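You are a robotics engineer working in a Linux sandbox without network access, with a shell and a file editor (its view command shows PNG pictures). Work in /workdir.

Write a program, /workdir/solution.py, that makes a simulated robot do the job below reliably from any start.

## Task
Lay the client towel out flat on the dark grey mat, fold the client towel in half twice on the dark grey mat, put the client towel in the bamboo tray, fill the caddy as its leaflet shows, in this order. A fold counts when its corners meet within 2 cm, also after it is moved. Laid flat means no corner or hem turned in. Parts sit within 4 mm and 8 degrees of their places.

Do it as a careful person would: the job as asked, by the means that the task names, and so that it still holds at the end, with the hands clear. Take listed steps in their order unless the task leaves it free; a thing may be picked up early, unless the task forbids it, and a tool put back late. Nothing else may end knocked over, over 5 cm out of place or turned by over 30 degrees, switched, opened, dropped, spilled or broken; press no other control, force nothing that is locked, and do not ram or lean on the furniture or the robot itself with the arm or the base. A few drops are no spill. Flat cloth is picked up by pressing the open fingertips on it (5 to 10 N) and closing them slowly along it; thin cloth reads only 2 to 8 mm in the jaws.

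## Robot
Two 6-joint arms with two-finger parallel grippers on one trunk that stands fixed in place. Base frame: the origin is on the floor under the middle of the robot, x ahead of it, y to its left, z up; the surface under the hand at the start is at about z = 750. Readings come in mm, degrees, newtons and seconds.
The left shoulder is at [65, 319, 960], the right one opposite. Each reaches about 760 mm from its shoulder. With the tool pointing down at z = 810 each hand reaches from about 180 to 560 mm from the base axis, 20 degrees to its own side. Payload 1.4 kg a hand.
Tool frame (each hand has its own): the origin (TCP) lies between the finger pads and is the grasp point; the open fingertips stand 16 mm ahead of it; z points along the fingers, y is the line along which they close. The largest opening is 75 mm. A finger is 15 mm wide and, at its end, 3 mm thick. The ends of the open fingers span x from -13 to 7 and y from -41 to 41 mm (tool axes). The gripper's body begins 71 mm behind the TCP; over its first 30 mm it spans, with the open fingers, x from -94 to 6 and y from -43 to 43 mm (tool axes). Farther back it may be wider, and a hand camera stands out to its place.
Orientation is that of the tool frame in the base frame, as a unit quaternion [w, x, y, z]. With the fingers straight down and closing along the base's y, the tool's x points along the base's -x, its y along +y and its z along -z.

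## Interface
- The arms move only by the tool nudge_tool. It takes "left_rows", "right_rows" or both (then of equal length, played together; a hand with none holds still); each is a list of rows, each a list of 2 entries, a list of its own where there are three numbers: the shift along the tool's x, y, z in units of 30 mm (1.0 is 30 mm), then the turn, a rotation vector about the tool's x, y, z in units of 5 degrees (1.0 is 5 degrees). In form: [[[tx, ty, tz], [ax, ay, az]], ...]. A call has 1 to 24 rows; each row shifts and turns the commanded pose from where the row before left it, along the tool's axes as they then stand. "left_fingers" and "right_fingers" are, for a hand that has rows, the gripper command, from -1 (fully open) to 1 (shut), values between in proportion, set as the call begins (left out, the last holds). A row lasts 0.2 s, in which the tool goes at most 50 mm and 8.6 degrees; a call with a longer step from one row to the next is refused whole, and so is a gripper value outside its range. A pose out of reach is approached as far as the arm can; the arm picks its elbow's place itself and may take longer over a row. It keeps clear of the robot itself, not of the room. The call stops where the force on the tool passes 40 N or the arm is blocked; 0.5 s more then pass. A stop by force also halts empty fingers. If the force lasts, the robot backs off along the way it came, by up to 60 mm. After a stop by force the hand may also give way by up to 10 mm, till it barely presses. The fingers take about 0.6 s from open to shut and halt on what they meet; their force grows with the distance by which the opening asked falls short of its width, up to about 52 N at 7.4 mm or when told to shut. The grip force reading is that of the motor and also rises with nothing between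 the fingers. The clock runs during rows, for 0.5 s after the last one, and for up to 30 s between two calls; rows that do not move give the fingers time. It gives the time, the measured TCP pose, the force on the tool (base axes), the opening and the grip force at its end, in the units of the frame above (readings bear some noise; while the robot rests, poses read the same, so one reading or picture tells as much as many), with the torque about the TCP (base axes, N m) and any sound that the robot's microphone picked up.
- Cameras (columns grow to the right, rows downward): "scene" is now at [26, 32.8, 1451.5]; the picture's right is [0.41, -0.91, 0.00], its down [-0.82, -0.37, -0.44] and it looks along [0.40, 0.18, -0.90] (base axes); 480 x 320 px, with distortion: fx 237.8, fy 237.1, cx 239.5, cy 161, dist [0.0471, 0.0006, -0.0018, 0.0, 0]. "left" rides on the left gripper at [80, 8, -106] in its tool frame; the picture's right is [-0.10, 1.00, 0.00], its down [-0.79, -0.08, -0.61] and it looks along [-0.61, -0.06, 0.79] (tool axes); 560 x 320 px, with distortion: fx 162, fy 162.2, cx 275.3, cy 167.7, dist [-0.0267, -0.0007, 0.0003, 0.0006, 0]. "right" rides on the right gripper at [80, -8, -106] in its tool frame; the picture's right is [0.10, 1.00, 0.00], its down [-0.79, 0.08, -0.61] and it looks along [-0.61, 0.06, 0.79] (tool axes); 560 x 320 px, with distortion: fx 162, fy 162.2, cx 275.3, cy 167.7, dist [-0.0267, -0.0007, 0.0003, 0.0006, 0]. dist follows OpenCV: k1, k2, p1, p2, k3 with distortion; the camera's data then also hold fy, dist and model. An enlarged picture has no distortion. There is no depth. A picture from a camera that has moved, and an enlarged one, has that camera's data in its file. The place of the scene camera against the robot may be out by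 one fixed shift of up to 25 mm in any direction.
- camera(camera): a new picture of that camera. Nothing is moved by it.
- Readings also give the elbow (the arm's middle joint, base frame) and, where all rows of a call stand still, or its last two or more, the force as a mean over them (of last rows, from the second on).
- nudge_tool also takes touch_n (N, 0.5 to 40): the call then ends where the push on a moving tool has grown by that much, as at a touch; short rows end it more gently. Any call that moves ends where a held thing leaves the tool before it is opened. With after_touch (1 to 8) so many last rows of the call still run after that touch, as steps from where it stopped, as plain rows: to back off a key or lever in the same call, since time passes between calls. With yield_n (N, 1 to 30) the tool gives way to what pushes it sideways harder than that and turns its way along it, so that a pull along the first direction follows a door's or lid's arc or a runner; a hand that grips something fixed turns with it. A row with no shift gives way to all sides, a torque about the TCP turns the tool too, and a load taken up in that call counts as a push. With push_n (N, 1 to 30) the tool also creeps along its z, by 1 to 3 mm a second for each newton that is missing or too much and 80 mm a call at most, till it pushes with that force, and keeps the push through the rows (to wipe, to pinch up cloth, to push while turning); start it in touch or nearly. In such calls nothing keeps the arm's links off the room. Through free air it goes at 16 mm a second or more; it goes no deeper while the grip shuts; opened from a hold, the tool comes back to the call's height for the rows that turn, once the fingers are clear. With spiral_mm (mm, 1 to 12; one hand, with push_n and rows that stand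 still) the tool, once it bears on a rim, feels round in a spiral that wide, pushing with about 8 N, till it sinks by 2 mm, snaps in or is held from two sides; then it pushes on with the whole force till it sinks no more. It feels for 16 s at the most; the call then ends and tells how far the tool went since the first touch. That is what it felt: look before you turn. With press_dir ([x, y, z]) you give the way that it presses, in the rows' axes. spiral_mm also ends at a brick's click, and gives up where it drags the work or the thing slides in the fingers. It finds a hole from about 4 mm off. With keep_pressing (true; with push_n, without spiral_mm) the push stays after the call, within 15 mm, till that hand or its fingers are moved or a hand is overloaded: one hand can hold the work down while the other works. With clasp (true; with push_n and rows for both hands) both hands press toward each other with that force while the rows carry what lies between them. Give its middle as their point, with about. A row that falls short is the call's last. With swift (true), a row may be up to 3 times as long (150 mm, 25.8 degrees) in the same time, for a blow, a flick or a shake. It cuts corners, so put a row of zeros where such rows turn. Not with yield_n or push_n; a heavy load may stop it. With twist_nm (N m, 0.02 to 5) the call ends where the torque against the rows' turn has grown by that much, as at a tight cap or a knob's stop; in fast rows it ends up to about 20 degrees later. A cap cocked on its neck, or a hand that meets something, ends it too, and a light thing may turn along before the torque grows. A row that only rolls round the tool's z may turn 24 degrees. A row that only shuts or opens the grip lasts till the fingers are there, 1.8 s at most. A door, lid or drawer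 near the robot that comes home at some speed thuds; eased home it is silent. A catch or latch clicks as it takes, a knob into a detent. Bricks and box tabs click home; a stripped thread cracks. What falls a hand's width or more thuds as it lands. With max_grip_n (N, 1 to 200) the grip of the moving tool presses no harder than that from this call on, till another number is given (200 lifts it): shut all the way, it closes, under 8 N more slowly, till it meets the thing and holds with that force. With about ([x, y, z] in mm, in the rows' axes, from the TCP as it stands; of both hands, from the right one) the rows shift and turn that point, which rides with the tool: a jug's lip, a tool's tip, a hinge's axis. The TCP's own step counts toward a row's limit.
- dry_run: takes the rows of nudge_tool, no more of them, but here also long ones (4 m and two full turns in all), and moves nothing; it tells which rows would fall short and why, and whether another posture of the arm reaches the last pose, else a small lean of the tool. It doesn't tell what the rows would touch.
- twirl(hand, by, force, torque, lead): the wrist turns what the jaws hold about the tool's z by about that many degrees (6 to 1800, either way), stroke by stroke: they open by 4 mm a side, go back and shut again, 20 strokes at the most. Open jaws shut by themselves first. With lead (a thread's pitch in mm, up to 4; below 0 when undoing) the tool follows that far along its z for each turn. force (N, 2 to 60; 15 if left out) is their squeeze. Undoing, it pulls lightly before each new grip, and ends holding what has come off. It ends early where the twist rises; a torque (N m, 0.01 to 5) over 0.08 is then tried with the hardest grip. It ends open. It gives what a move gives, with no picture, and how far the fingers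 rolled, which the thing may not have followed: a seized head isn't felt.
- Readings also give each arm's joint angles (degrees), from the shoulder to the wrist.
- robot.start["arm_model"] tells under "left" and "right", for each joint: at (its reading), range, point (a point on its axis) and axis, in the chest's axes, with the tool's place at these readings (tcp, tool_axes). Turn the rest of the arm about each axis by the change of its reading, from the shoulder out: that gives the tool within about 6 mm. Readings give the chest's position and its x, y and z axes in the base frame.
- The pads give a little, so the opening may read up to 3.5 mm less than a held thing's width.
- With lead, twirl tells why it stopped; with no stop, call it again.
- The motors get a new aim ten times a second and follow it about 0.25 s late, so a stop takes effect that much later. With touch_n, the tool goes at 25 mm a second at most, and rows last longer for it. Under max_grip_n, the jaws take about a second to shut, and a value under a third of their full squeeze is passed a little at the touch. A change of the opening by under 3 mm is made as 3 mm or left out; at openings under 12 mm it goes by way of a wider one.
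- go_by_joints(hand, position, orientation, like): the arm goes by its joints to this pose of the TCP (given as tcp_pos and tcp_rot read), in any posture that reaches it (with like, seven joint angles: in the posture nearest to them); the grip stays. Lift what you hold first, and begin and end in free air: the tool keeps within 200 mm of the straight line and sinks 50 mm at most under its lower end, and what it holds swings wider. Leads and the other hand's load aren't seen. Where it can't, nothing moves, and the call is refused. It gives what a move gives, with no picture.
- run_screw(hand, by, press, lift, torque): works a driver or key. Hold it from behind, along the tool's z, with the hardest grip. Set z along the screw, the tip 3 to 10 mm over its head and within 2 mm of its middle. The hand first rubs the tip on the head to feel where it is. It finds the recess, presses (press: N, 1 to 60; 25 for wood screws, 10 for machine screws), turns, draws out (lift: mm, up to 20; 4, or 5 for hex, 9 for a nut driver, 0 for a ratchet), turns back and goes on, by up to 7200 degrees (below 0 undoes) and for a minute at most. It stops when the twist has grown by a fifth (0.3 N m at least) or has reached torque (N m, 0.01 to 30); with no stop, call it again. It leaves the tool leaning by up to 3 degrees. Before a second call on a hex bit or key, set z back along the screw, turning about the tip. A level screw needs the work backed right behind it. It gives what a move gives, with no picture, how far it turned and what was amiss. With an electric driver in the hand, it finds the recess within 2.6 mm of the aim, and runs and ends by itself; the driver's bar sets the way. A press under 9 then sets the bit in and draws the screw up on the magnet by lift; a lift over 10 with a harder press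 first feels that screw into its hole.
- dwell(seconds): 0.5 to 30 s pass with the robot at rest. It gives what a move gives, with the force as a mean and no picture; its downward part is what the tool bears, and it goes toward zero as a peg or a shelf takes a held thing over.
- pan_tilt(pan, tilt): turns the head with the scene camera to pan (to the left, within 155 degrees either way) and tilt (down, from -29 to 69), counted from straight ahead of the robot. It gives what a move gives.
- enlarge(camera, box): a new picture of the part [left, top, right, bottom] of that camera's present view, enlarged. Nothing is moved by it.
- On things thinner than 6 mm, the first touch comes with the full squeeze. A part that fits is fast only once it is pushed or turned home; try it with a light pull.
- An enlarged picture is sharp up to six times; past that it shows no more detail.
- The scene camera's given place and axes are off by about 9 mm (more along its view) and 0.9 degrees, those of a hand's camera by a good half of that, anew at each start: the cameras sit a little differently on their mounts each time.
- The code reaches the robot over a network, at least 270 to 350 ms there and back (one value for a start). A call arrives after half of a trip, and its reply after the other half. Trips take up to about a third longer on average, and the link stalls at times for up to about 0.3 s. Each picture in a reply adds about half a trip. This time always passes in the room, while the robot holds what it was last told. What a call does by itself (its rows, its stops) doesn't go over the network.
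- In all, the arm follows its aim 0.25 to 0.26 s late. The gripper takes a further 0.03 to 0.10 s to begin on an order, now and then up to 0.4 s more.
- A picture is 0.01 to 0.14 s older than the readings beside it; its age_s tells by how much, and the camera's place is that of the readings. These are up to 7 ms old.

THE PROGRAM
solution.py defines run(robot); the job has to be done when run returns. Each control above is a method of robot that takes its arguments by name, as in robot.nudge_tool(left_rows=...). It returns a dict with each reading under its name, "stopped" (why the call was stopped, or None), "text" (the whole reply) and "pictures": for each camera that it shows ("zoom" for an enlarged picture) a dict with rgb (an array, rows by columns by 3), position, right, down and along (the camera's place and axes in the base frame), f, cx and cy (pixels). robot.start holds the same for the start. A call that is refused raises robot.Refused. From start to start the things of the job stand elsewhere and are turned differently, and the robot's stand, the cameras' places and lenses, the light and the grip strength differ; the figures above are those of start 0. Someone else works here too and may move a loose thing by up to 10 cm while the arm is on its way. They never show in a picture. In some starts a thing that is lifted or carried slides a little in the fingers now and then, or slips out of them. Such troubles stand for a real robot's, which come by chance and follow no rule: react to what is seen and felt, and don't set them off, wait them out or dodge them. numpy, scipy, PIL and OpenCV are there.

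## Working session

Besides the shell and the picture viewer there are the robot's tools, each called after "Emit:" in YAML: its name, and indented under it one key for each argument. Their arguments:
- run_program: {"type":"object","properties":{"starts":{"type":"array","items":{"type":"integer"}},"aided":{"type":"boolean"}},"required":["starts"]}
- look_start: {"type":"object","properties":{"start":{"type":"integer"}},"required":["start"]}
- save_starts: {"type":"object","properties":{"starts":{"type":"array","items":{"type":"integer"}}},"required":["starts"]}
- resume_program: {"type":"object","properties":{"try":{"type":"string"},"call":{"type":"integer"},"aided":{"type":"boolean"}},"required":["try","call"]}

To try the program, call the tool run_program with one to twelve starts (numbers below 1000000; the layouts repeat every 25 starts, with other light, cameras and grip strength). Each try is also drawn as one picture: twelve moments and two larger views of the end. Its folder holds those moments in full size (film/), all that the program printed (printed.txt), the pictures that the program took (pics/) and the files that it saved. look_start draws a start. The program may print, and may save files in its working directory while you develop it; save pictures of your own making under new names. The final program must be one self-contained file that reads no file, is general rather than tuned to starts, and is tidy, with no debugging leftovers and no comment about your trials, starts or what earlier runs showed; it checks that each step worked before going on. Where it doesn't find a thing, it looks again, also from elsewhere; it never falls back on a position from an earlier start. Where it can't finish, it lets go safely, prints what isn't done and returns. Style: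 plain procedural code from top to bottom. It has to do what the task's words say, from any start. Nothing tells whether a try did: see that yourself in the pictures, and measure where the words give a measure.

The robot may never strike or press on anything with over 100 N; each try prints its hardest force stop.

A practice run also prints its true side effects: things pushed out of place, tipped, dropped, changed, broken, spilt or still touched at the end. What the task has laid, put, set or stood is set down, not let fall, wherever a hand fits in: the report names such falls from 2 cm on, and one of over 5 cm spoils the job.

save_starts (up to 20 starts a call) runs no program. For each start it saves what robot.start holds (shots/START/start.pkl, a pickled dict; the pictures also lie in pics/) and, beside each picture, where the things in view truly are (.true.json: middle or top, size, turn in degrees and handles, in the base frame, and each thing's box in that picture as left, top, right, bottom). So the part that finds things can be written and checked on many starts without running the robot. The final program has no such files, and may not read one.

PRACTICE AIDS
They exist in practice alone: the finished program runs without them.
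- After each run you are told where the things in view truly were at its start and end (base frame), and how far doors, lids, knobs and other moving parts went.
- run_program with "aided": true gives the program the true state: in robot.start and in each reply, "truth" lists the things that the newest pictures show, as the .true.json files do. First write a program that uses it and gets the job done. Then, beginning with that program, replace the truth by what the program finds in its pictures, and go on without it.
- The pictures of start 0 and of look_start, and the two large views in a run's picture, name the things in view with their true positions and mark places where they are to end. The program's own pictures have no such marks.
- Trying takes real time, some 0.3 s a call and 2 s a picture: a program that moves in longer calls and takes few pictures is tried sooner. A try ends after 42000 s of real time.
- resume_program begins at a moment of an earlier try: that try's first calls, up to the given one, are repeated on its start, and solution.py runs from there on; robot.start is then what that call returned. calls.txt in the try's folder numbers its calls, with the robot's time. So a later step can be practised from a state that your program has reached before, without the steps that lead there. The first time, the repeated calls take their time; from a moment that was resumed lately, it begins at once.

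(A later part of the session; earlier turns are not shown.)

View /workdir/my/a.png

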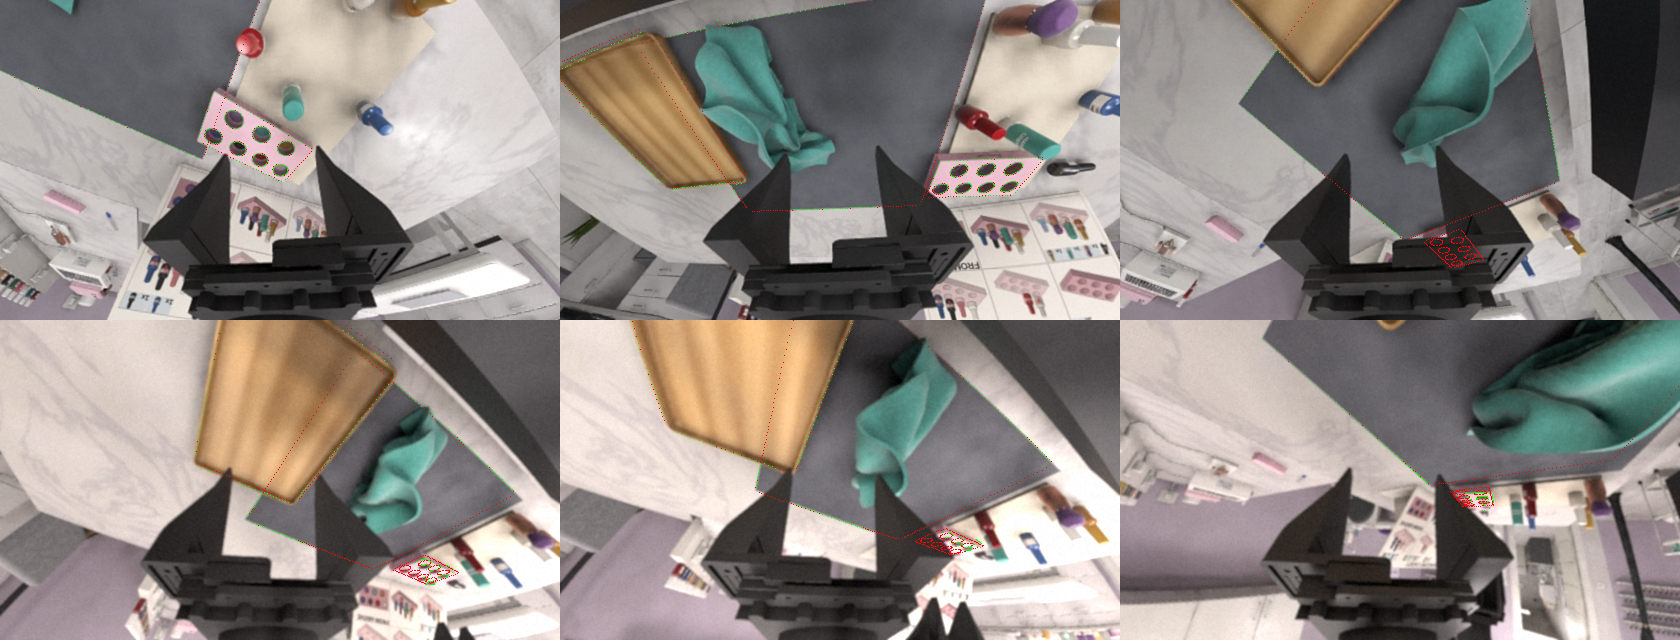

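```bash
cd /workdir && ls . dev src runs | head -100 && cat src/p1_core.py
```

```text
.:
dev
my
pics
runs
shots
solution.py
src
start0

dev:
cad0.py
cal1.py
cal2.py
cal3.py
cal4.py
cal5.py
cal6.py
cal7.py
e1.py
e2.py
e3.py
e4.py
e5.py
lib0.py
mont.py
montage.py
off.py
t1.py

runs:
002_start1
004_start0
004_start1
005_start5
006_start22
006_start47
006_start72
007_start14
007_start22
008_start14
009_start10
009_start13
009_start17
009_start19
009_start8
009_start9

src:
p1_core.py
p2_vision.py
"""Spread and fold the client towel, lay it in the tray, then fill the manicure caddy.

Lengths are in mm, angles in degrees, poses are 4 x 4 matrices. The "world" frame is the base frame as fixed by
the mat in the scene camera. The arms' readings differ from it; that difference is learnt from the hand cameras.
"""
import cv2
import numpy as np
from scipy.optimize import least_squares
from scipy.spatial.transform import Rotation

TABLE_Z = 750.0
BOARD_Z = 758.0
TRAY_Z = 770.0
CADDY_Z = 782.0
MAT_SIZE = (390, 470)
TRAY_SIZE = (270, 220)
CADDY_SIZE = (184, 98)
HOLE_RADIUS = 15.4
HOLES = np.array([[-69, 24], [-23, 24], [23, 24], [69, 24], [-50, -24], [0, -24], [50, -24]], float)

SIDE = {"left": 1, "right": -1}
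JOINT_RANGE = np.array([[-148, 173], [-88, 118], [2, 175], [-88, 88], [2, 178], [-118, 118]], float)
UPPER_ARM, FOREARM, WRIST_LINK = 264.0, 252.3, 74.1
FINGER = ((16, -8, 3), (-15, -30, 9), (-42, -52, 18), (-71, -94, 30))  # along the tool: z, rear edge x, thickness
UP = np.array([0.0, 0.0, 1.0])

S = {}  # all that is known about the robot and the room


class Failed(Exception):
    """A step could not be done."""


# ---------------------------------------------------------------- geometry

def unit(v):
    v = np.asarray(v, float)
    return v / (np.linalg.norm(v, axis=-1, keepdims=True) + 1e-12)


def length(v):
    return np.linalg.norm(v, axis=-1)


def heading(v):
    return np.degrees(np.arctan2(v[1], v[0]))


def direction(angle):
    return np.array([np.cos(np.radians(angle)), np.sin(np.radians(angle))])


def wrap(angle):
    return (angle + 180) % 360 - 180


def at_height(xy, z):
    xy = np.asarray(xy, float)[..., :2]
    return np.concatenate([xy, np.full(xy.shape[:-1] + (1,), float(z))], -1)


def turn(vector):
    return cv2.Rodrigues(np.radians(np.asarray(vector, float)))[0]


def turn_vector(R):
    return Rotation.from_matrix(R).as_rotvec(degrees=True)


def pose(position, R=None):
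    T = np.eye(4)
    T[:3, 3] = position
    if R is not None:
        T[:3, :3] = R
    return T


def flat_pose(place, z):
    return pose([place[0], place[1], z], turn([0, 0, place[2]]))


def tool_pose(position, yaw, pitch=0.0, roll=0.0):
    """Fingers down and the camera facing along yaw; pitch swings the fingertips forward."""
    return pose(position, turn([0, 0, yaw]) @ np.diag([-1.0, 1, -1]) @ turn([0, -pitch, 0]) @ turn([roll, 0, 0]))


def apply(T, points):
    return np.asarray(points, float) @ T[:3, :3].T + T[:3, 3]


def shifted(T, by):
    return pose(T[:3, 3] + by, T[:3, :3])


def offset(T, change):
    """T shifted by change[:3] and turned about its own origin by change[3:], both in the base's axes."""
    return pose(T[:3, 3] + change[:3], turn(change[3:6]) @ T[:3, :3])


def difference(A, B):
    """The change that takes A to B."""
    return np.r_[B[:3, 3] - A[:3, 3], turn_vector(B[:3, :3] @ A[:3, :3].T)]


# ---------------------------------------------------------------- the arms and the errors of their readings

def solve_arm(hand, T):
    """Joint angles for a tool pose, the room left to their limits (negative: out of reach) and the links' frames."""
    side, R = SIDE[hand], T[:3, :3]
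    foot = np.array([60.0, 300 * side, 960])
    wrist = T[:3, 3] - R @ [44.3, 0, 166.3]
    out = unit((wrist - foot) * [1, 1, 0])
    across = np.array([-out[1], out[0], 0])
    link = unit(R[:, 2] - across * (R[:, 2] @ across))
    link_angle = np.arctan2(link @ out, link[2]) % (2 * np.pi)
    level = out * link[2] - UP * (link @ out)
    shoulder, knuckle = foot + 20 * out, wrist - WRIST_LINK * link
    span = length(knuckle - shoulder)
    bend = np.arccos(np.clip((span ** 2 - UPPER_ARM ** 2 - FOREARM ** 2) / (2 * UPPER_ARM * FOREARM), -1, 1))
    lean = (np.arctan2((knuckle - shoulder) @ out, (knuckle - shoulder)[2])
            - np.arctan2(FOREARM * np.sin(bend), UPPER_ARM + FOREARM * np.cos(bend)))
    swing = np.arccos(np.clip(-side * R[:, 2] @ across, -1, 1))
    spin = side * np.arctan2(level @ R[:, 1], level @ R[:, 0])
    joints = np.degrees([-side * np.arctan2(out[1], out[0]), lean, bend, link_angle - lean - bend, swing, spin])
    joints += [0, 0, 13.76, -13.76, 0, 0]
    room = min((joints - JOINT_RANGE[:, 0]).min(), (JOINT_RANGE[:, 1] - joints).min(), UPPER_ARM + FOREARM - span)
    elbow = shoulder + UPPER_ARM * (out * np.sin(lean) + UP * np.cos(lean))
    frames = [(foot, np.array([[1.0, 0, 0], [0, 0, -1], [0, 1, 0]]))]
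    for origin, angle in ((shoulder, 0), (elbow, lean), (knuckle, lean + bend)):
        frames.append((origin, np.c_[out, across, UP] @ turn([0, np.degrees(angle), 0])))
    frames += [(wrist, np.c_[link, level, across]), (wrist, R[:, [1, 2, 0]])]
    return joints, room, frames


def error_terms(hand, T):
    """How a typical flaw of each link would displace the tool at the read pose T (each joint turns about y)."""
    joints, _, frames = solve_arm(hand, T)
    blocks = []
    for (origin, R), shift, tilt, zero in zip(frames, (20, 3, 3, 3, 2, 2), (1, .5, .5, .5, .5, .8), (2, 1.5, 1.5, 3, 2, 2)):
        axes = R * [tilt, zero, tilt]
        lever = np.radians(np.cross(axes.T, T[:3, 3] - origin).T)
        blocks.append(np.block([[R * shift, lever], [np.zeros((3, 3)), axes]]))
    return joints, np.hstack(blocks)


def error_covariance(a, b):
    nearness = np.exp(-0.5 * np.sum(((a[0] - b[0]) / [30, 30, 40, 40, 40, 90]) ** 2))
    play = np.array([.6, .6, .4, .12, .12, .15]) * (a is b)
    return a[1] @ b[1].T + np.diag(nearness * np.array([2, 2, 2, .25, .25, .25]) ** 2 + play ** 2)


def learn_error(hand, T, weights, values):
    """Add a sighting: at the read pose T, weights @ error = values, with noise of unit size."""
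    seen = S["sightings"][hand]
    seen.append((error_terms(hand, T), weights, values))
    K = np.block([[wa @ error_covariance(a, b) @ wb.T for b, wb, _ in seen] for a, wa, _ in seen])
    S["error_fit"][hand] = np.linalg.inv(K + np.eye(len(K))), np.concatenate([v for _, _, v in seen])


def expected_error(hand, T):
    """Mean and covariance of the change from the read pose T to the pose in the world."""
    here, seen = error_terms(hand, T), S["sightings"][hand]
    if not seen:
        return np.zeros(6), error_covariance(here, here)
    inverse, values = S["error_fit"][hand]
    k = np.hstack([error_covariance(here, there) @ weights.T for there, weights, _ in seen])
    gain = k @ inverse
    return gain @ values, error_covariance(here, here) - gain @ k.T


def to_world(hand, T):
    return offset(T, expected_error(hand, T)[0])


def to_reading(hand, T):
    guess = offset(T, -expected_error(hand, T)[0])
    return offset(T, -expected_error(hand, guess)[0])


def read_pose(hand):
    w, x, y, z = S["reply"][hand + "_tcp_rot"]
    return pose(S["reply"][hand + "_tcp_pos"], Rotation.from_quat([x, y, z, w]).as_matrix())


def hand_pose(hand):
    return to_world(hand, read_pose(hand))


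def opening(hand):
    return S["reply"][hand + "_width"]
```

```bash
cd /workdir && cat src/p2_vision.py
```

```text
# ---------------------------------------------------------------- pictures

def given_pose(picture):
    U, _, V = np.linalg.svd(np.c_[picture["right"], picture["down"], picture["along"]])
    return pose(picture["position"], U @ V)


def prepare(camera, picture):
    """Add the camera's pose in the world and the colours relative to the table top to a picture."""
    view = dict(picture, camera=camera)
    if camera == "scene":
        view["pose"] = S["scene_fix"] @ given_pose(picture)
    else:
        view["reading"] = given_pose(picture) @ np.linalg.inv(S["given_mount"][camera])
        view["pose"] = to_world(camera, view["reading"]) @ S["mount"][camera]
    view["image"] = cv2.GaussianBlur(picture["rgb"].astype(np.float32), (0, 0), 0.8)
    if camera not in S["white"]:
        x, y = np.meshgrid(np.arange(250, 750, 8), np.arange(-350, 350, 8))
        colours = sample(view["image"], project(view, at_height(np.c_[x.ravel(), y.ravel()], TABLE_Z)))
        colours = colours[colours.min(1) > 0.7 * colours.max(1)]
        S["white"][camera] = np.median(colours[colours.sum(1) > 0.75 * np.percentile(colours.sum(1), 93)], 0)
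    view["image"] /= S["white"][camera]
    view["bare"] = view["image"].copy()
    if camera != "scene":
        view["image"][gripper_mask(view)] = np.nan
    return view


def gripper_mask(view):
    """The pixels of a hand's picture that its own gripper covers."""
    half = opening(view["camera"]) / 2
    parts = [[[x, y, z] for x, z in ((10, -69), (10, -110), (-94, -69), (-94, -170)) for y in (-46, 46)]]
    for sign in (1, -1):
        parts += [[[x, sign * (half + y), z] for z, back, thick in FINGER[k:k + 2] for x in (7.5, back) for y in (-1.5, thick + 1.5)]
                  for k in range(len(FINGER) - 1)]
    mask = np.zeros(view["rgb"].shape[:2], np.uint8)
    for part in parts:
        cv2.fillConvexPoly(mask, cv2.convexHull(project(view, part, S["mount"][view["camera"]]).astype(np.int32)), 1)
    return cv2.dilate(mask, np.ones((3, 3), np.uint8)) > 0


def project(view, points, camera_pose=None):
    T = view["pose"] if camera_pose is None else camera_pose
    local = (np.asarray(points, float) - T[:3, 3]) @ T[:3, :3]
    flat = local[..., :2] / np.maximum(local[..., 2:], 1.0)
    if view.get("dist") is not None:
        k1, k2, p1, p2 = view["dist"][:4]
        x, y = np.clip(flat[..., 0], -3, 3), np.clip(flat[..., 1], -3, 3)
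        r2 = np.minimum(x * x + y * y, 7.0)
        skew = np.stack([2 * p1 * x * y + p2 * (r2 + 2 * x * x), p1 * (r2 + 2 * y * y) + 2 * p2 * x * y], -1)
        flat = flat * (1 + k1 * r2 + k2 * r2 * r2)[..., None] + skew
    return flat * [view["f"], view.get("fy", view["f"])] + [view["cx"], view["cy"]]


def rays(view, pixels):
    """Directions through pixels, in the camera's own axes."""
    K = np.array([[view["f"], 0, view["cx"]], [0, view.get("fy", view["f"]), view["cy"]], [0, 0, 1]])
    dist = np.zeros(5) if view.get("dist") is None else np.asarray(view["dist"], float)
    flat = cv2.undistortPoints(np.asarray(pixels, float).reshape(-1, 1, 2), K, dist)
    return at_height(flat.reshape(np.shape(pixels)), 1)


def on_plane(view, pixels, z):
    eye, ways = view["pose"][:3, 3], rays(view, pixels) @ view["pose"][:3, :3].T
    return eye + ways * (z - eye[2]) / ways[..., 2:]


def sample(image, pixels):
    """The image's values at the pixels; NaN outside of it."""
    grid = np.clip(pixels, -9999, 9999).astype(np.float32).reshape(len(pixels), -1, 2)
    values = cv2.remap(np.asarray(image, np.float32), grid, None, cv2.INTER_LINEAR, borderValue=(np.nan,) * 4)
    return values.reshape(np.shape(pixels)[:-1] + np.shape(image)[2:])


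def hue_saturation_value(colours):
    flat = np.nan_to_num(np.asarray(colours, np.float32)).reshape(-1, 1, 3)
    return np.moveaxis(cv2.cvtColor(flat, cv2.COLOR_RGB2HSV).reshape(np.shape(colours)), -1, 0)


def has_colour(colours, name):
    hue, spread, saturations, values = COLOURS[name]
    h, s, v = hue_saturation_value(colours)
    return (abs(wrap(h - hue)) <= spread) & (s >= saturations[0]) & (s <= saturations[1]) & (v > values[0]) & (v < values[1])


COLOURS = {  # hue, its spread, range of saturation, range of brightness
    "mat": (0, 180, (0, .3), (.22, .72)),
    "table": (0, 180, (0, .13), (.68, 9)),
    "caddy": (335, 28, (.1, .42), (.85, 9)),
    "tray": (33, 16, (.3, .9), (.25, 9)),
    "towel": (168, 22, (.22, 1), (.1, 9)),
}


def biggest_patch(mask):
    count, labels, stats, _ = cv2.connectedComponentsWithStats(mask.astype(np.uint8))
    return labels == 1 + np.argmax(stats[1:, cv2.CC_STAT_AREA]) if count > 1 else labels > 0


def rectangle_rim(size, spacing, inset):
    """Points along the sides of a rectangle, with their outward normals."""
    points, normals = [], []
    for axis in (0, 1):
        for sign in (1, -1):
            for t in np.arange(inset - size[1 - axis] / 2, size[1 - axis] / 2 - inset + 1e-6, spacing):
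                normals.append(sign * np.eye(3)[axis])
                points.append(normals[-1] * size[axis] / 2 + t * np.eye(3)[1 - axis])
    return np.array(points), np.array(normals)


def rim_of(name):
    """The edges of a flat thing in its own frame, with outward normals, and the height at which they lie."""
    if name == "mat":
        return rectangle_rim(MAT_SIZE, 7, 10) + (TABLE_Z,)
    if name == "tray":
        return rectangle_rim(TRAY_SIZE, 7, 15) + (TRAY_Z,)
    points, normals = rectangle_rim(CADDY_SIZE, 6, 5)
    ring = at_height(direction(np.arange(0, 360, 15)).T, 0)
    holes = at_height(HOLES, 0)[:, None] + HOLE_RADIUS * ring
    return np.vstack([points, *holes]), np.vstack([normals] + [-ring] * len(HOLES)), CADDY_Z


RIMS = {name: rim_of(name) for name in ("mat", "tray", "caddy")}


def search_flat(view, name, yaws, cell, band):
    """Search the table for a flat thing by its outline. Gives (x, y, yaw) and the share of the outline that fits."""
    points, normals, z = RIMS[name]
    xs, ys = np.arange(150, 680, cell), np.arange(-400, 900, cell)
    ground = at_height(np.stack(np.meshgrid(xs, ys, indexing="ij"), -1), z)
    mask = has_colour(sample(view["image"], project(view, ground)), name).astype(np.float32)
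    mask = cv2.GaussianBlur(mask, (0, 0), 0.5 * band / cell)
    half = int((length(points).max() + band) / cell) + 2
    best = (None, -1.0)
    for yaw in yaws:
        kernel = np.zeros((2 * half + 1, 2 * half + 1), np.float32)
        for sign in (1, -1):
            cells = np.round((points - sign * band * normals) @ turn([0, 0, yaw]).T / cell).astype(int) + half
            np.add.at(kernel, (cells[:, 0], cells[:, 1]), sign / len(points))
        score = cv2.filter2D(mask, -1, kernel, borderType=cv2.BORDER_REPLICATE)
        i, j = np.unravel_index(np.argmax(score), score.shape)
        if score[i, j] > best[1]:
            best = np.array([xs[i], ys[j], yaw], float), score[i, j]
    return best


def find_edges(view, camera_pose, name, place, reach):
    """Look across a thing's expected edges for the real ones: indices of rim points, their pixels and normals."""
    points, normals, z = RIMS[name]
    T = flat_pose(place, z)
    pixels, ahead, outside = (project(view, apply(T, p), camera_pose)
                              for p in (points, points + np.cross(UP, normals), points + normals))
    across = unit((ahead - pixels)[:, ::-1] * [1, -1])
    across *= np.sign(np.sum(across * (outside - pixels), 1))[:, None]
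    steps = np.arange(-reach - 3, reach + 3.1, 0.5)
    colours = sample(view["image"], pixels[:, None] + across[:, None] * steps[:, None])
    inner, outer = colours[:, :-12], colours[:, 12:]
    fits = has_colour(inner, name) & np.isfinite(outer[..., 0])
    if name == "mat":
        fits &= has_colour(outer, "table")
        if view["camera"] != "scene":  # the side next to the board is too easily mixed up with the board's edge
            fits &= (normals @ T[:3, :3].T @ unit(at_height(S["caddy"] - place, 0)) < 0.7)[:, None]
    if name == "tray":  # its near sides show their walls
        fits &= (np.sum(normals * (apply(np.linalg.inv(T), camera_pose[:3, 3]) - points), 1) < 0)[:, None]
        fits &= ~has_colour(outer, "tray")
    slope = np.nan_to_num(length(colours[:, 7:-5] - colours[:, 5:-7]))
    rows, peak = np.arange(len(points)), np.clip(np.argmax(slope * fits, 1), 2, slope.shape[1] - 3)
    before, top, after = slope[rows, peak - 2], slope[rows, peak], slope[rows, peak + 2]
    found = np.flatnonzero(fits[rows, peak] & (top > 0.05) & (top >= before) & (top >= after))
    along = steps[6:-6][peak] + 0.5 * (before - after) / np.minimum(before - 2 * top + after, -1e-6)
    return found, (pixels + across * along[:, None])[found], across[found]


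def fit_edges(views, setting, covariance, reaches, start=None):
    """Find the change that lays flat things' edges on those in pictures taken from one place.

    setting(change) gives the camera's pose and the things' places. Returns the change, the linear equations
    that the pictures set for it (weights, values) and the number of edge points that fit, for each thing."""
    spread = np.linalg.cholesky(covariance)
    state = np.zeros(len(spread)) if start is None else np.linalg.solve(spread, start)

    def misfits(state, edges):
        camera_pose, places = setting(spread @ state)
        return [np.sum((project(view, apply(flat_pose(places[name], RIMS[name][2]), RIMS[name][0][found]), camera_pose)
                        - pixels) * across, 1) for view, name, (found, pixels, across) in edges]

    for reach in reaches:
        camera_pose, places = setting(spread @ state)
        edges = [(view, name, find_edges(view, camera_pose, name, places[name], reach)) for view in views for name in places]
        for tolerance in np.array([.6, .4, .25, .15]) * reach:
            errors = np.concatenate(misfits(state, edges))
            slopes = np.array([np.concatenate(misfits(state + step, edges)) - errors
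                               for step in np.eye(len(state)) * 1e-3]).T * 1e3
            trust = 1 / (1 + (errors / tolerance) ** 2) / max(1.5, 0.5 * reach)
            weights, values = slopes * trust[:, None], (slopes @ state - errors) * trust
            state = np.linalg.solve(weights.T @ weights + np.eye(len(state)), weights.T @ values)
    counts = dict.fromkeys(places, 0)
    for (_, name, _), errors in zip(edges, misfits(state, edges)):
        counts[name] += int(np.sum(abs(errors) < 0.8))
    Q, R = np.linalg.qr(weights)
    return spread @ state, (R @ np.linalg.inv(spread), Q.T @ values), counts


def match_regions(view, mean, covariance):
    """Roughly find the arm's error: the table's regions must fall on pixels of their own colour."""
    hand, spread = view["camera"], np.linalg.cholesky(covariance)
    masks = {name: has_colour(view["image"], name) for name in S["regions"]}
    known = np.any(list(masks.values()), 0)
    gaps = {name: cv2.distanceTransform((known & ~mask).astype(np.uint8), cv2.DIST_L2, 5) for name, mask in masks.items()}

    def misfit(state):
        camera_pose = offset(view["reading"], mean + spread @ state) @ S["mount"][hand]
        return np.concatenate([state] + [np.nan_to_num(sample(gaps[name], project(view, points, camera_pose)))
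                                         for name, points in S["regions"].items()])

    state = np.zeros(6)
    for tolerance in np.geomspace(25, 2, 30):
        errors = misfit(state)
        slopes = np.array([np.clip(misfit(state + step) - misfit(state - step), -4, 4) for step in np.eye(6) * 0.05]).T * 10
        trust = 1 / (1 + (errors / tolerance) ** 2)
        state -= np.linalg.lstsq(slopes * trust[:, None], errors * trust, rcond=None)[0]
    return spread @ state


def locate_hand(views, names=("mat", "tray", "caddy")):
    """Fix the pose of a hand's pictures by the flat things in them, and learn the arm's error from that."""
    hand, reading = views[0]["camera"], views[0]["reading"]
    mean, covariance = expected_error(hand, reading)
    rough = match_regions(views[0], mean, covariance) if np.trace(covariance[:3, :3]) > 50 else np.zeros(6)

    def setting(change):
        return offset(reading, mean + change) @ S["mount"][hand], {name: S[name] for name in names}

    change, (weights, values), counts = fit_edges(views, setting, 4 * covariance, (7, 5, 4, 3), rough)
    note("locate", hand, mean, rough, change, counts, int(change @ np.linalg.solve(covariance, change)))  # dev
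    if sum(counts.values()) < 30 or change @ np.linalg.solve(covariance, change) > 60:
        note("   rejected")  # dev
        return False
    learn_error(hand, reading, weights, values + weights @ mean)
    for view in views:
        view["pose"] = setting(change)[0]
    return True


def fit_scene_camera(views):
    """Correct the scene camera's pose by the known shapes of the mat, the caddy and the tray."""
    def setting(change):
        return offset(views[0]["pose"], change), {"mat": S["mat"], "caddy": S["caddy"] + change[6:9], "tray": S["tray"] + change[9:]}

    doubts = np.diag([20, 20, 20, 1, 1, 1.5, 10, 10, 3, 10, 10, 3])
    change, _, counts = fit_edges(views, setting, doubts ** 2, (12, 9, 6, 4, 3, 3))
    note("scene", change, counts)  # dev
    if counts["mat"] < 50 or counts["caddy"] < 100 or counts["tray"] < 25:
        return False
    camera_pose, places = setting(change)
    S.update(places, scene_fix=camera_pose @ np.linalg.inv(given_pose(views[0])))
    for view in views:
        view["pose"] = camera_pose
    return True


def map_regions(view):
    """Keep points of the mat, the bare table, the tray and the caddy, as the scene camera sees them."""
    S["regions"] = {}
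    for name, around, size, z, spacing in (("mat", "mat", MAT_SIZE, TABLE_Z, 16), ("tray", "tray", TRAY_SIZE, TRAY_Z, 12),
                                           ("table", "mat", np.add(MAT_SIZE, 56), TABLE_Z, 8),
                                           ("caddy", "caddy", CADDY_SIZE, CADDY_Z, 6)):
        x, y = np.meshgrid(*(np.linspace(3 - side / 2, side / 2 - 3, int(side / spacing)) for side in size))
        points = apply(flat_pose(S[around], z), at_height(np.c_[x.ravel(), y.ravel()], 0))
        S["regions"][name] = points[has_colour(sample(view["image"], project(view, points)), name)]


def fit_camera_mount(view, width):
    """Find where a hand's camera really sits from the two fingertips in its picture."""
    hand = view["camera"]
    mount = S["given_mount"][hand]
    tips = np.array([[5.0, sign * (width / 2 + 1.6), 15.0] for sign in (-1, 1)])
    expected = project(view, tips, mount)
    sideways = unit(expected[1] - expected[0])
    grey = cv2.GaussianBlur(view["bare"].max(2), (0, 0), 1.0)
    found = []
    for tip, pixel in zip(tips, expected):
        u, v = np.clip(project(view, tip + [-3, 5 * np.sign(tip[1]), -35], mount), 8, np.array(grey.shape[::-1]) - 9).astype(int)
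        dark = (grey < np.median(grey[v - 8:v + 9, u - 8:u + 9]) * 1.25 + 0.05).astype(np.uint8)
        _, labels = cv2.connectedComponents(cv2.morphologyEx(dark, cv2.MORPH_OPEN, np.ones((3, 3), np.uint8)))
        finger = np.argwhere((labels == labels[v, u]) & (labels > 0))[:, ::-1]
        finger = finger[length(finger - pixel) < 0.2 * view["f"]]
        if len(finger) < 50:
            return None
        depth = finger @ [-sideways[1], sideways[0]]
        found.append(finger[depth < depth.min() + 0.014 * view["f"]].mean(0))

    def misfit(change):
        return np.r_[(project(view, tips, offset(mount, change)) - found).ravel(), change / [8, 8, 8, .4, .4, .4]]

    fit = least_squares(misfit, np.zeros(6))
    note("mount", hand, width, fit.x, round(fit.cost, 1))  # dev
    return offset(mount, fit.x) if fit.cost < 12 else None
```

```bash
cd /workdir && cat dev/lib0.py && cat dev/e5.py && cat dev/off.py && cat dev/t1.py
```

```text
import pickle, time, os
import numpy as np, cv2
from scipy.spatial.transform import Rotation as Rot
from scipy.optimize import least_squares
np.set_printoptions(precision=1, suppress=True, linewidth=200)
S = {}
LOG = []
def log(*a):
    with open('log.txt','a') as f: print(*a, file=f)
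def pose(p, R):
    T = np.eye(4); T[:3,:3] = R; T[:3,3] = p; return T
def rv(v): return Rot.from_rotvec(np.radians(np.asarray(v,float))).as_matrix()
DOWN = np.diag([-1.,1,-1])
def tool(yaw, pitch=0, roll=0):
    return rv([0,0,yaw]) @ DOWN @ rv([0,-pitch,0]) @ rv([roll,0,0])
def read_pose(r, h):
    q = r[h+'_tcp_rot']
    return pose(r[h+'_tcp_pos'], Rot.from_quat([q[1],q[2],q[3],q[0]]).as_matrix())
def fk(m, q):
    T = np.eye(4)
    for i in (0,1,3,4,5,6):
        a = np.array(m['axis'][i]); a = a/np.linalg.norm(a); p = np.array(m['point'][i])
        R = rv(a*(q[i]-m['at'][i])); T = T @ pose(p-R@p, R)
    T = T @ pose(m['tcp'], np.array(m['tool_axes']).T)
    T[2,3] += 960
    return T
def begin(robot):
    S['robot'] = robot; S['r'] = robot.start
    if 'left_tcp_pos' not in robot.start: S['r'] = robot.dwell(seconds=0.5)
    S['cmd'] = {h: read_pose(S['r'],h) for h in ('left','right')}
def interp(A,B,t):
    w = Rot.from_matrix(A[:3,:3].T@B[:3,:3]).as_rotvec()
    return pose(A[:3,3]+(B[:3,3]-A[:3,3])*t, A[:3,:3]@Rot.from_rotvec(w*t).as_matrix())
def diff(A,B):
    D = np.linalg.inv(A)@B
    return D[:3,3], np.degrees(Rot.from_matrix(D[:3,:3]).as_rotvec())
def wdiff(A,B):
    return B[:3,3]-A[:3,3], np.degrees(Rot.from_matrix(B[:3,:3]@A[:3,:3].T).as_rotvec())
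def move(paths, step=35, turn=7, fingers=None, hold=0, **kw):
    paths = {h:(p if isinstance(p,list) else [p]) for h,p in paths.items()}
    seq = {h:[S['cmd'][h]] for h in paths}
    for k in range(len(next(iter(paths.values())))):
        n = 1
        for h in paths:
            d,w = diff(seq[h][-1], paths[h][k])
            n = max(n, int(np.ceil(np.linalg.norm(d)/step)), int(np.ceil(np.linalg.norm(w)/turn)))
        for h in paths:
            A = seq[h][-1]; seq[h] += [interp(A,paths[h][k],(i+1)/n) for i in range(n)]
    for h in paths: seq[h] += [seq[h][-1]]*hold
    N = len(next(iter(seq.values())))-1
    for a in range(0,N,24):
        args = dict(kw); b = min(N,a+24)
        for h in paths:
            rows = [diff(seq[h][i],seq[h][i+1]) for i in range(a,b)]
            args[h+'_rows'] = [[(d/30).tolist(),(w/5).tolist()] for d,w in rows]
            if fingers is not None: args[h+'_fingers'] = fingers
        r = S['r'] = S['robot'].nudge_tool(**args)
        for h in paths: S['cmd'][h] = seq[h][b]
        if r['stopped']:
            log('STOP', r['stopped'][:110])
            for h in paths: S['cmd'][h] = read_pose(r,h)
            break
    return r
def jump(h,T,like=None):
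    q = Rot.from_matrix(T[:3,:3]).as_quat()
    kw = {} if like is None else {'like':list(like)}
    r = S['r'] = S['robot'].go_by_joints(hand=h, position=T[:3,3].tolist(), orientation=[q[3],q[0],q[1],q[2]], **kw)
    S['cmd'][h] = T.copy(); return r
def rep(tag,h):
    r = S['r']; d,w = wdiff(S['cmd'][h], read_pose(r,h))
    extra = [l for l in r['text'].split('\n') if not l.startswith(('time','left','right','chest','head','stopped'))]
    log(f"{r['time']:.1f}", tag, h, 'at', np.array(r[h+'_tcp_pos']), 'err', d, w, 'F', np.array(r[h+'_ft_force']), 'w', r[h+'_width'], r[h+'_grasp_force'], extra if extra else '')
def proj(p,P):
    d=np.array(P,float)-p['position']; z=d@p['along']
    return np.array([p['cx']+p['f']*(d@p['right'])/z, p['cy']+p['f']*(d@p['down'])/z]).T
def snap(cam,tag=''):
    r = S['robot'].camera(camera=cam); p = r['pictures'][cam]
    LOG.append(dict(tag=tag,cam=cam,pic=p,r={k:v for k,v in S['r'].items() if k!='pictures'},truth=r.get('truth'))); S['truth']=r.get('truth'); return p
def zoom(cam,p,P,w,tag=''):
    u,v = proj(p,P); H,W = p['rgb'].shape[:2]; h = w*H/W
    u = np.clip(u,w/2,W-w/2); v = np.clip(v,h/2,H-h/2)
    r = S['robot'].enlarge(camera=cam, box=[int(u-w/2),int(v-h/2),int(u+w/2),int(v+h/2)]); z = r['pictures']['zoom']
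    LOG.append(dict(tag=tag,cam=cam+'z',pic=z,r={k:v for k,v in S['r'].items() if k!='pictures'},truth=r.get('truth'))); S['truth']=r.get('truth'); return z
def thing(name):
    return [t for t in S['truth'] if t['name']==name][0]
def dump(): pickle.dump(LOG, open('log.pkl','wb'))
SIDE={'left':1,'right':-1}
LIM=np.array([[-148,173],[-88,118],[2,175],[-88,88],[2,178],[-118,118]],float)
def ik(h,T):
    s=SIDE[h]; R=T[:3,:3]; W=T[:3,3]-R@[44.3,0,166.3]-[60,300*s,960]
    phi=np.arctan2(W[1],W[0]); e=np.array([np.cos(phi),np.sin(phi),0]); n=np.array([-e[1],e[0],0])
    z=R[:,2]; q6=np.arccos(np.clip(-s*(z@n),-1,1)); u=z-n*(z@n); u/=np.linalg.norm(u)+1e-9
    a=np.arctan2(u@e,u[2])%(2*np.pi)
    x0=np.cross(n,u); q7=-s*np.arctan2(np.cross(x0,R[:,0])@z,x0@R[:,0])
    P=W-74.1*u; r=P@e-20; d=np.hypot(r,P[2])
    c=(d*d-264**2-252.3**2)/(2*264*252.3)
    b=np.arccos(np.clip(c,-1,1)); q2=np.arctan2(r,P[2])-np.arctan2(252.3*np.sin(b),264+252.3*np.cos(b)); q4=b+np.radians(13.76)
    q=np.degrees([-s*phi,q2,q4,a-q2-q4,q6,q7])
    return q, min((q-LIM[:,0]).min(),(LIM[:,1]-q).min(),516.3-d)
def ray(p,uv):
    uv=np.asarray(uv,float).reshape(-1,1,2)
    K=np.array([[p['f'],0,p['cx']],[0,p.get('fy',p['f']),p['cy']],[0,0,1]])
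    n=cv2.undistortPoints(uv,K,np.asarray(p.get('dist',np.zeros(5)),float))[:,0]
    return n[:,:1]*p['right']+n[:,1:]*p['down']+p['along']
def onplane(p,uv,z):
    d=ray(p,uv); return p['position']+d*((z-p['position'][2])/d[:,2:])
def run(robot):
    begin(robot); t0=time.time()
    LOG.append(dict(tag='start',cam='none',r={k:v for k,v in robot.start.items() if k!='pictures'}))
    jump('right',pose([250,-330,980],tool(0,0)))
    jump('left',pose([60,620,980],tool(90,0)))
    robot.pan_tilt(pan=32,tilt=56)
    p=snap('scene','base')
    C=np.array(thing('manicure caddy')['centre'])+[0,0,12]
    zoom('scene',p,[380,250,750],p['f']*0.95,'mat'); zoom('scene',p,C,80,'caddy'); zoom('scene',p,[370,-50,750],p['f']*.7,'tray'); zoom('scene',p,thing('caddy leaflet')['centre'] if any(t['name']=='caddy leaflet' for t in S['truth']) else [680,570,850],130,'leaf')
    for h,P in (('left',[(380,560,930,35,0),(300,300,920,0,0),(380,330,900,-70,0),(380,170,900,60,0),(500,250,900,0,15)]),
                ('right',[(300,-20,920,20,0),(280,110,900,20,10),(330,130,900,90,25),(450,130,900,50,35)])):
        for k,(x,y,z,a,b) in enumerate(P):
            T=pose([x,y,z],tool(a,b)); log(ik(h,T))
            move({h:T},hold=3); rep('p',h)
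            p=snap(h,'sweep')
            if k==1:
                zoom(h,p,(T@[0,0,0,1])[:3],170,'f75')
                move({h:T},hold=3,fingers=0.4)
                zoom(h,p,(T@[0,0,0,1])[:3],170,'f22')
                move({h:T},hold=1,fingers=-1)
        if h=='left': move({h:pose([400,400,950],tool(0,0))})
    jump('right',pose([380,20,1000],tool(90,53)))
    move({'right':S['cmd']['right']},hold=3)
    p=snap('right','side'); zoom('right',p,[410,400,1060],200,'side')
    move({'left':pose([400,400,950],tool(90,0))},hold=3)
    zoom('right',p,[400,400,1060],200,'front')
    dump()
    log(time.time()-t0)
import pickle,glob,sys,os,time
for f in sorted(glob.glob('/workdir/src/p*.py')): exec(compile(open(f).read(),f,'exec'))
np.set_printoptions(precision=1, suppress=True, linewidth=200)
VERB=[True]
def note(*a):
    if VERB[0]: print(*a)
def init_off(start):
    S.clear(); S.update(reply=start,sightings={h:[] for h in SIDE},error_fit={},white={},scene_fix=np.eye(4))
    S['given_mount']={h:np.linalg.inv(read_pose(h))@given_pose(start['pictures'][h]) for h in SIDE}; S['mount']=dict(S['given_mount'])
def show(view,names=('mat','caddy','tray'),pts=None,txt=''):
    m=np.ascontiguousarray(view['rgb'][...,::-1])
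    for n in names:
        P,N,z=RIMS[n]
        for u in project(view,apply(flat_pose(S[n],z),P)):
            if abs(u).max()<2000 and 0<=u[0]<m.shape[1]-1 and 0<=u[1]<m.shape[0]-1: m[int(u[1]+.5),int(u[0]+.5)]=(0,0,255)
        for u in find_edges(view,view['pose'],n,S[n],8)[1]: m[int(u[1]+.5),int(u[0]+.5)]=(0,255,0)
    if pts is not None:
        for u in pts: cv2.circle(m,(int(u[0]),int(u[1])),3,(255,0,255))
    cv2.putText(m,txt,(3,12),0,.45,(0,0,255))
    return m
def sheet(ims,cols=3,out='/workdir/my/a.png'):
    h=max(i.shape[0] for i in ims); w=max(i.shape[1] for i in ims)
    M=np.zeros(((len(ims)+cols-1)//cols*h,cols*w,3),np.uint8)
    for k,i in enumerate(ims):
        r,c=divmod(k,cols); M[r*h:r*h+i.shape[0],c*w:c*w+i.shape[1]]=i if i.ndim==3 else i[...,None]
    cv2.imwrite(out,M)
def classes(view):
    m=np.zeros(view['rgb'].shape,np.uint8)
    for n,c in dict(mat=(120,60,60),table=(200,200,200),caddy=(255,0,255),tray=(0,160,255),towel=(160,200,0)).items(): m[has_colour(view['image'],n)]=c
    return m
exec(open('/workdir/dev/off.py').read())
IM=[]
for st in map(int,sys.argv[1:]):
    print('=====',st); t0=time.time()
    L=pickle.load(open(f'runs/009_start{st}/log.pkl','rb'))[1:]
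    init_off(pickle.load(open(f'shots/{st}/start.pkl','rb')))
    v=prepare('scene',L[0]['pic'])
    S['mat'],a=search_flat(v,'mat',np.arange(-10,11,1.),3,8); S['tray'],b=search_flat(v,'tray',np.arange(-90,90,3.),3,6); S['caddy'],c=search_flat(v,'caddy',np.arange(-180,180,4.),2.5,5)
    print(S['mat'],S['tray'],S['caddy'],np.array([a,b,c])*100)
    fit_scene_camera([prepare('scene',L[i]['pic']) for i in (1,2,3)]); map_regions(prepare('scene',L[0]['pic']))
    tr={t['name']:t for e in L for t in e['truth']}
    G=flat_pose(tr['dark grey mat']['top'][:2]+[0],0)@np.linalg.inv(flat_pose(S['mat'],0))
    print('caddy err',apply(G,at_height(S['caddy'],770))-tr['manicure caddy']['centre'],wrap(S['caddy'][2]-S['mat'][2]-tr['manicure caddy']['yaw']).round(1),'tray',apply(G,at_height(S['tray'],760))-tr['bamboo tray']['centre'])
    for h in SIDE:
        E=[e for e in L if e['cam'].startswith(h)]
        prepare(h,E[1]['pic'])
        for e in E[::-1]:
            if e['tag'] in('f75','f22'):
                VERB[0]=False; m=fit_camera_mount(prepare(h,e['pic']),e['r'][h+'_width']); VERB[0]=True
                if m is not None: S['mount'][h]=m
        for e in E:
            if e['tag']=='sweep':
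                v=prepare(h,e['pic']); locate_hand([v]); IM.append(show(v))
sheet([IM[i] for i in (0,1,3,5,6,8)])
```

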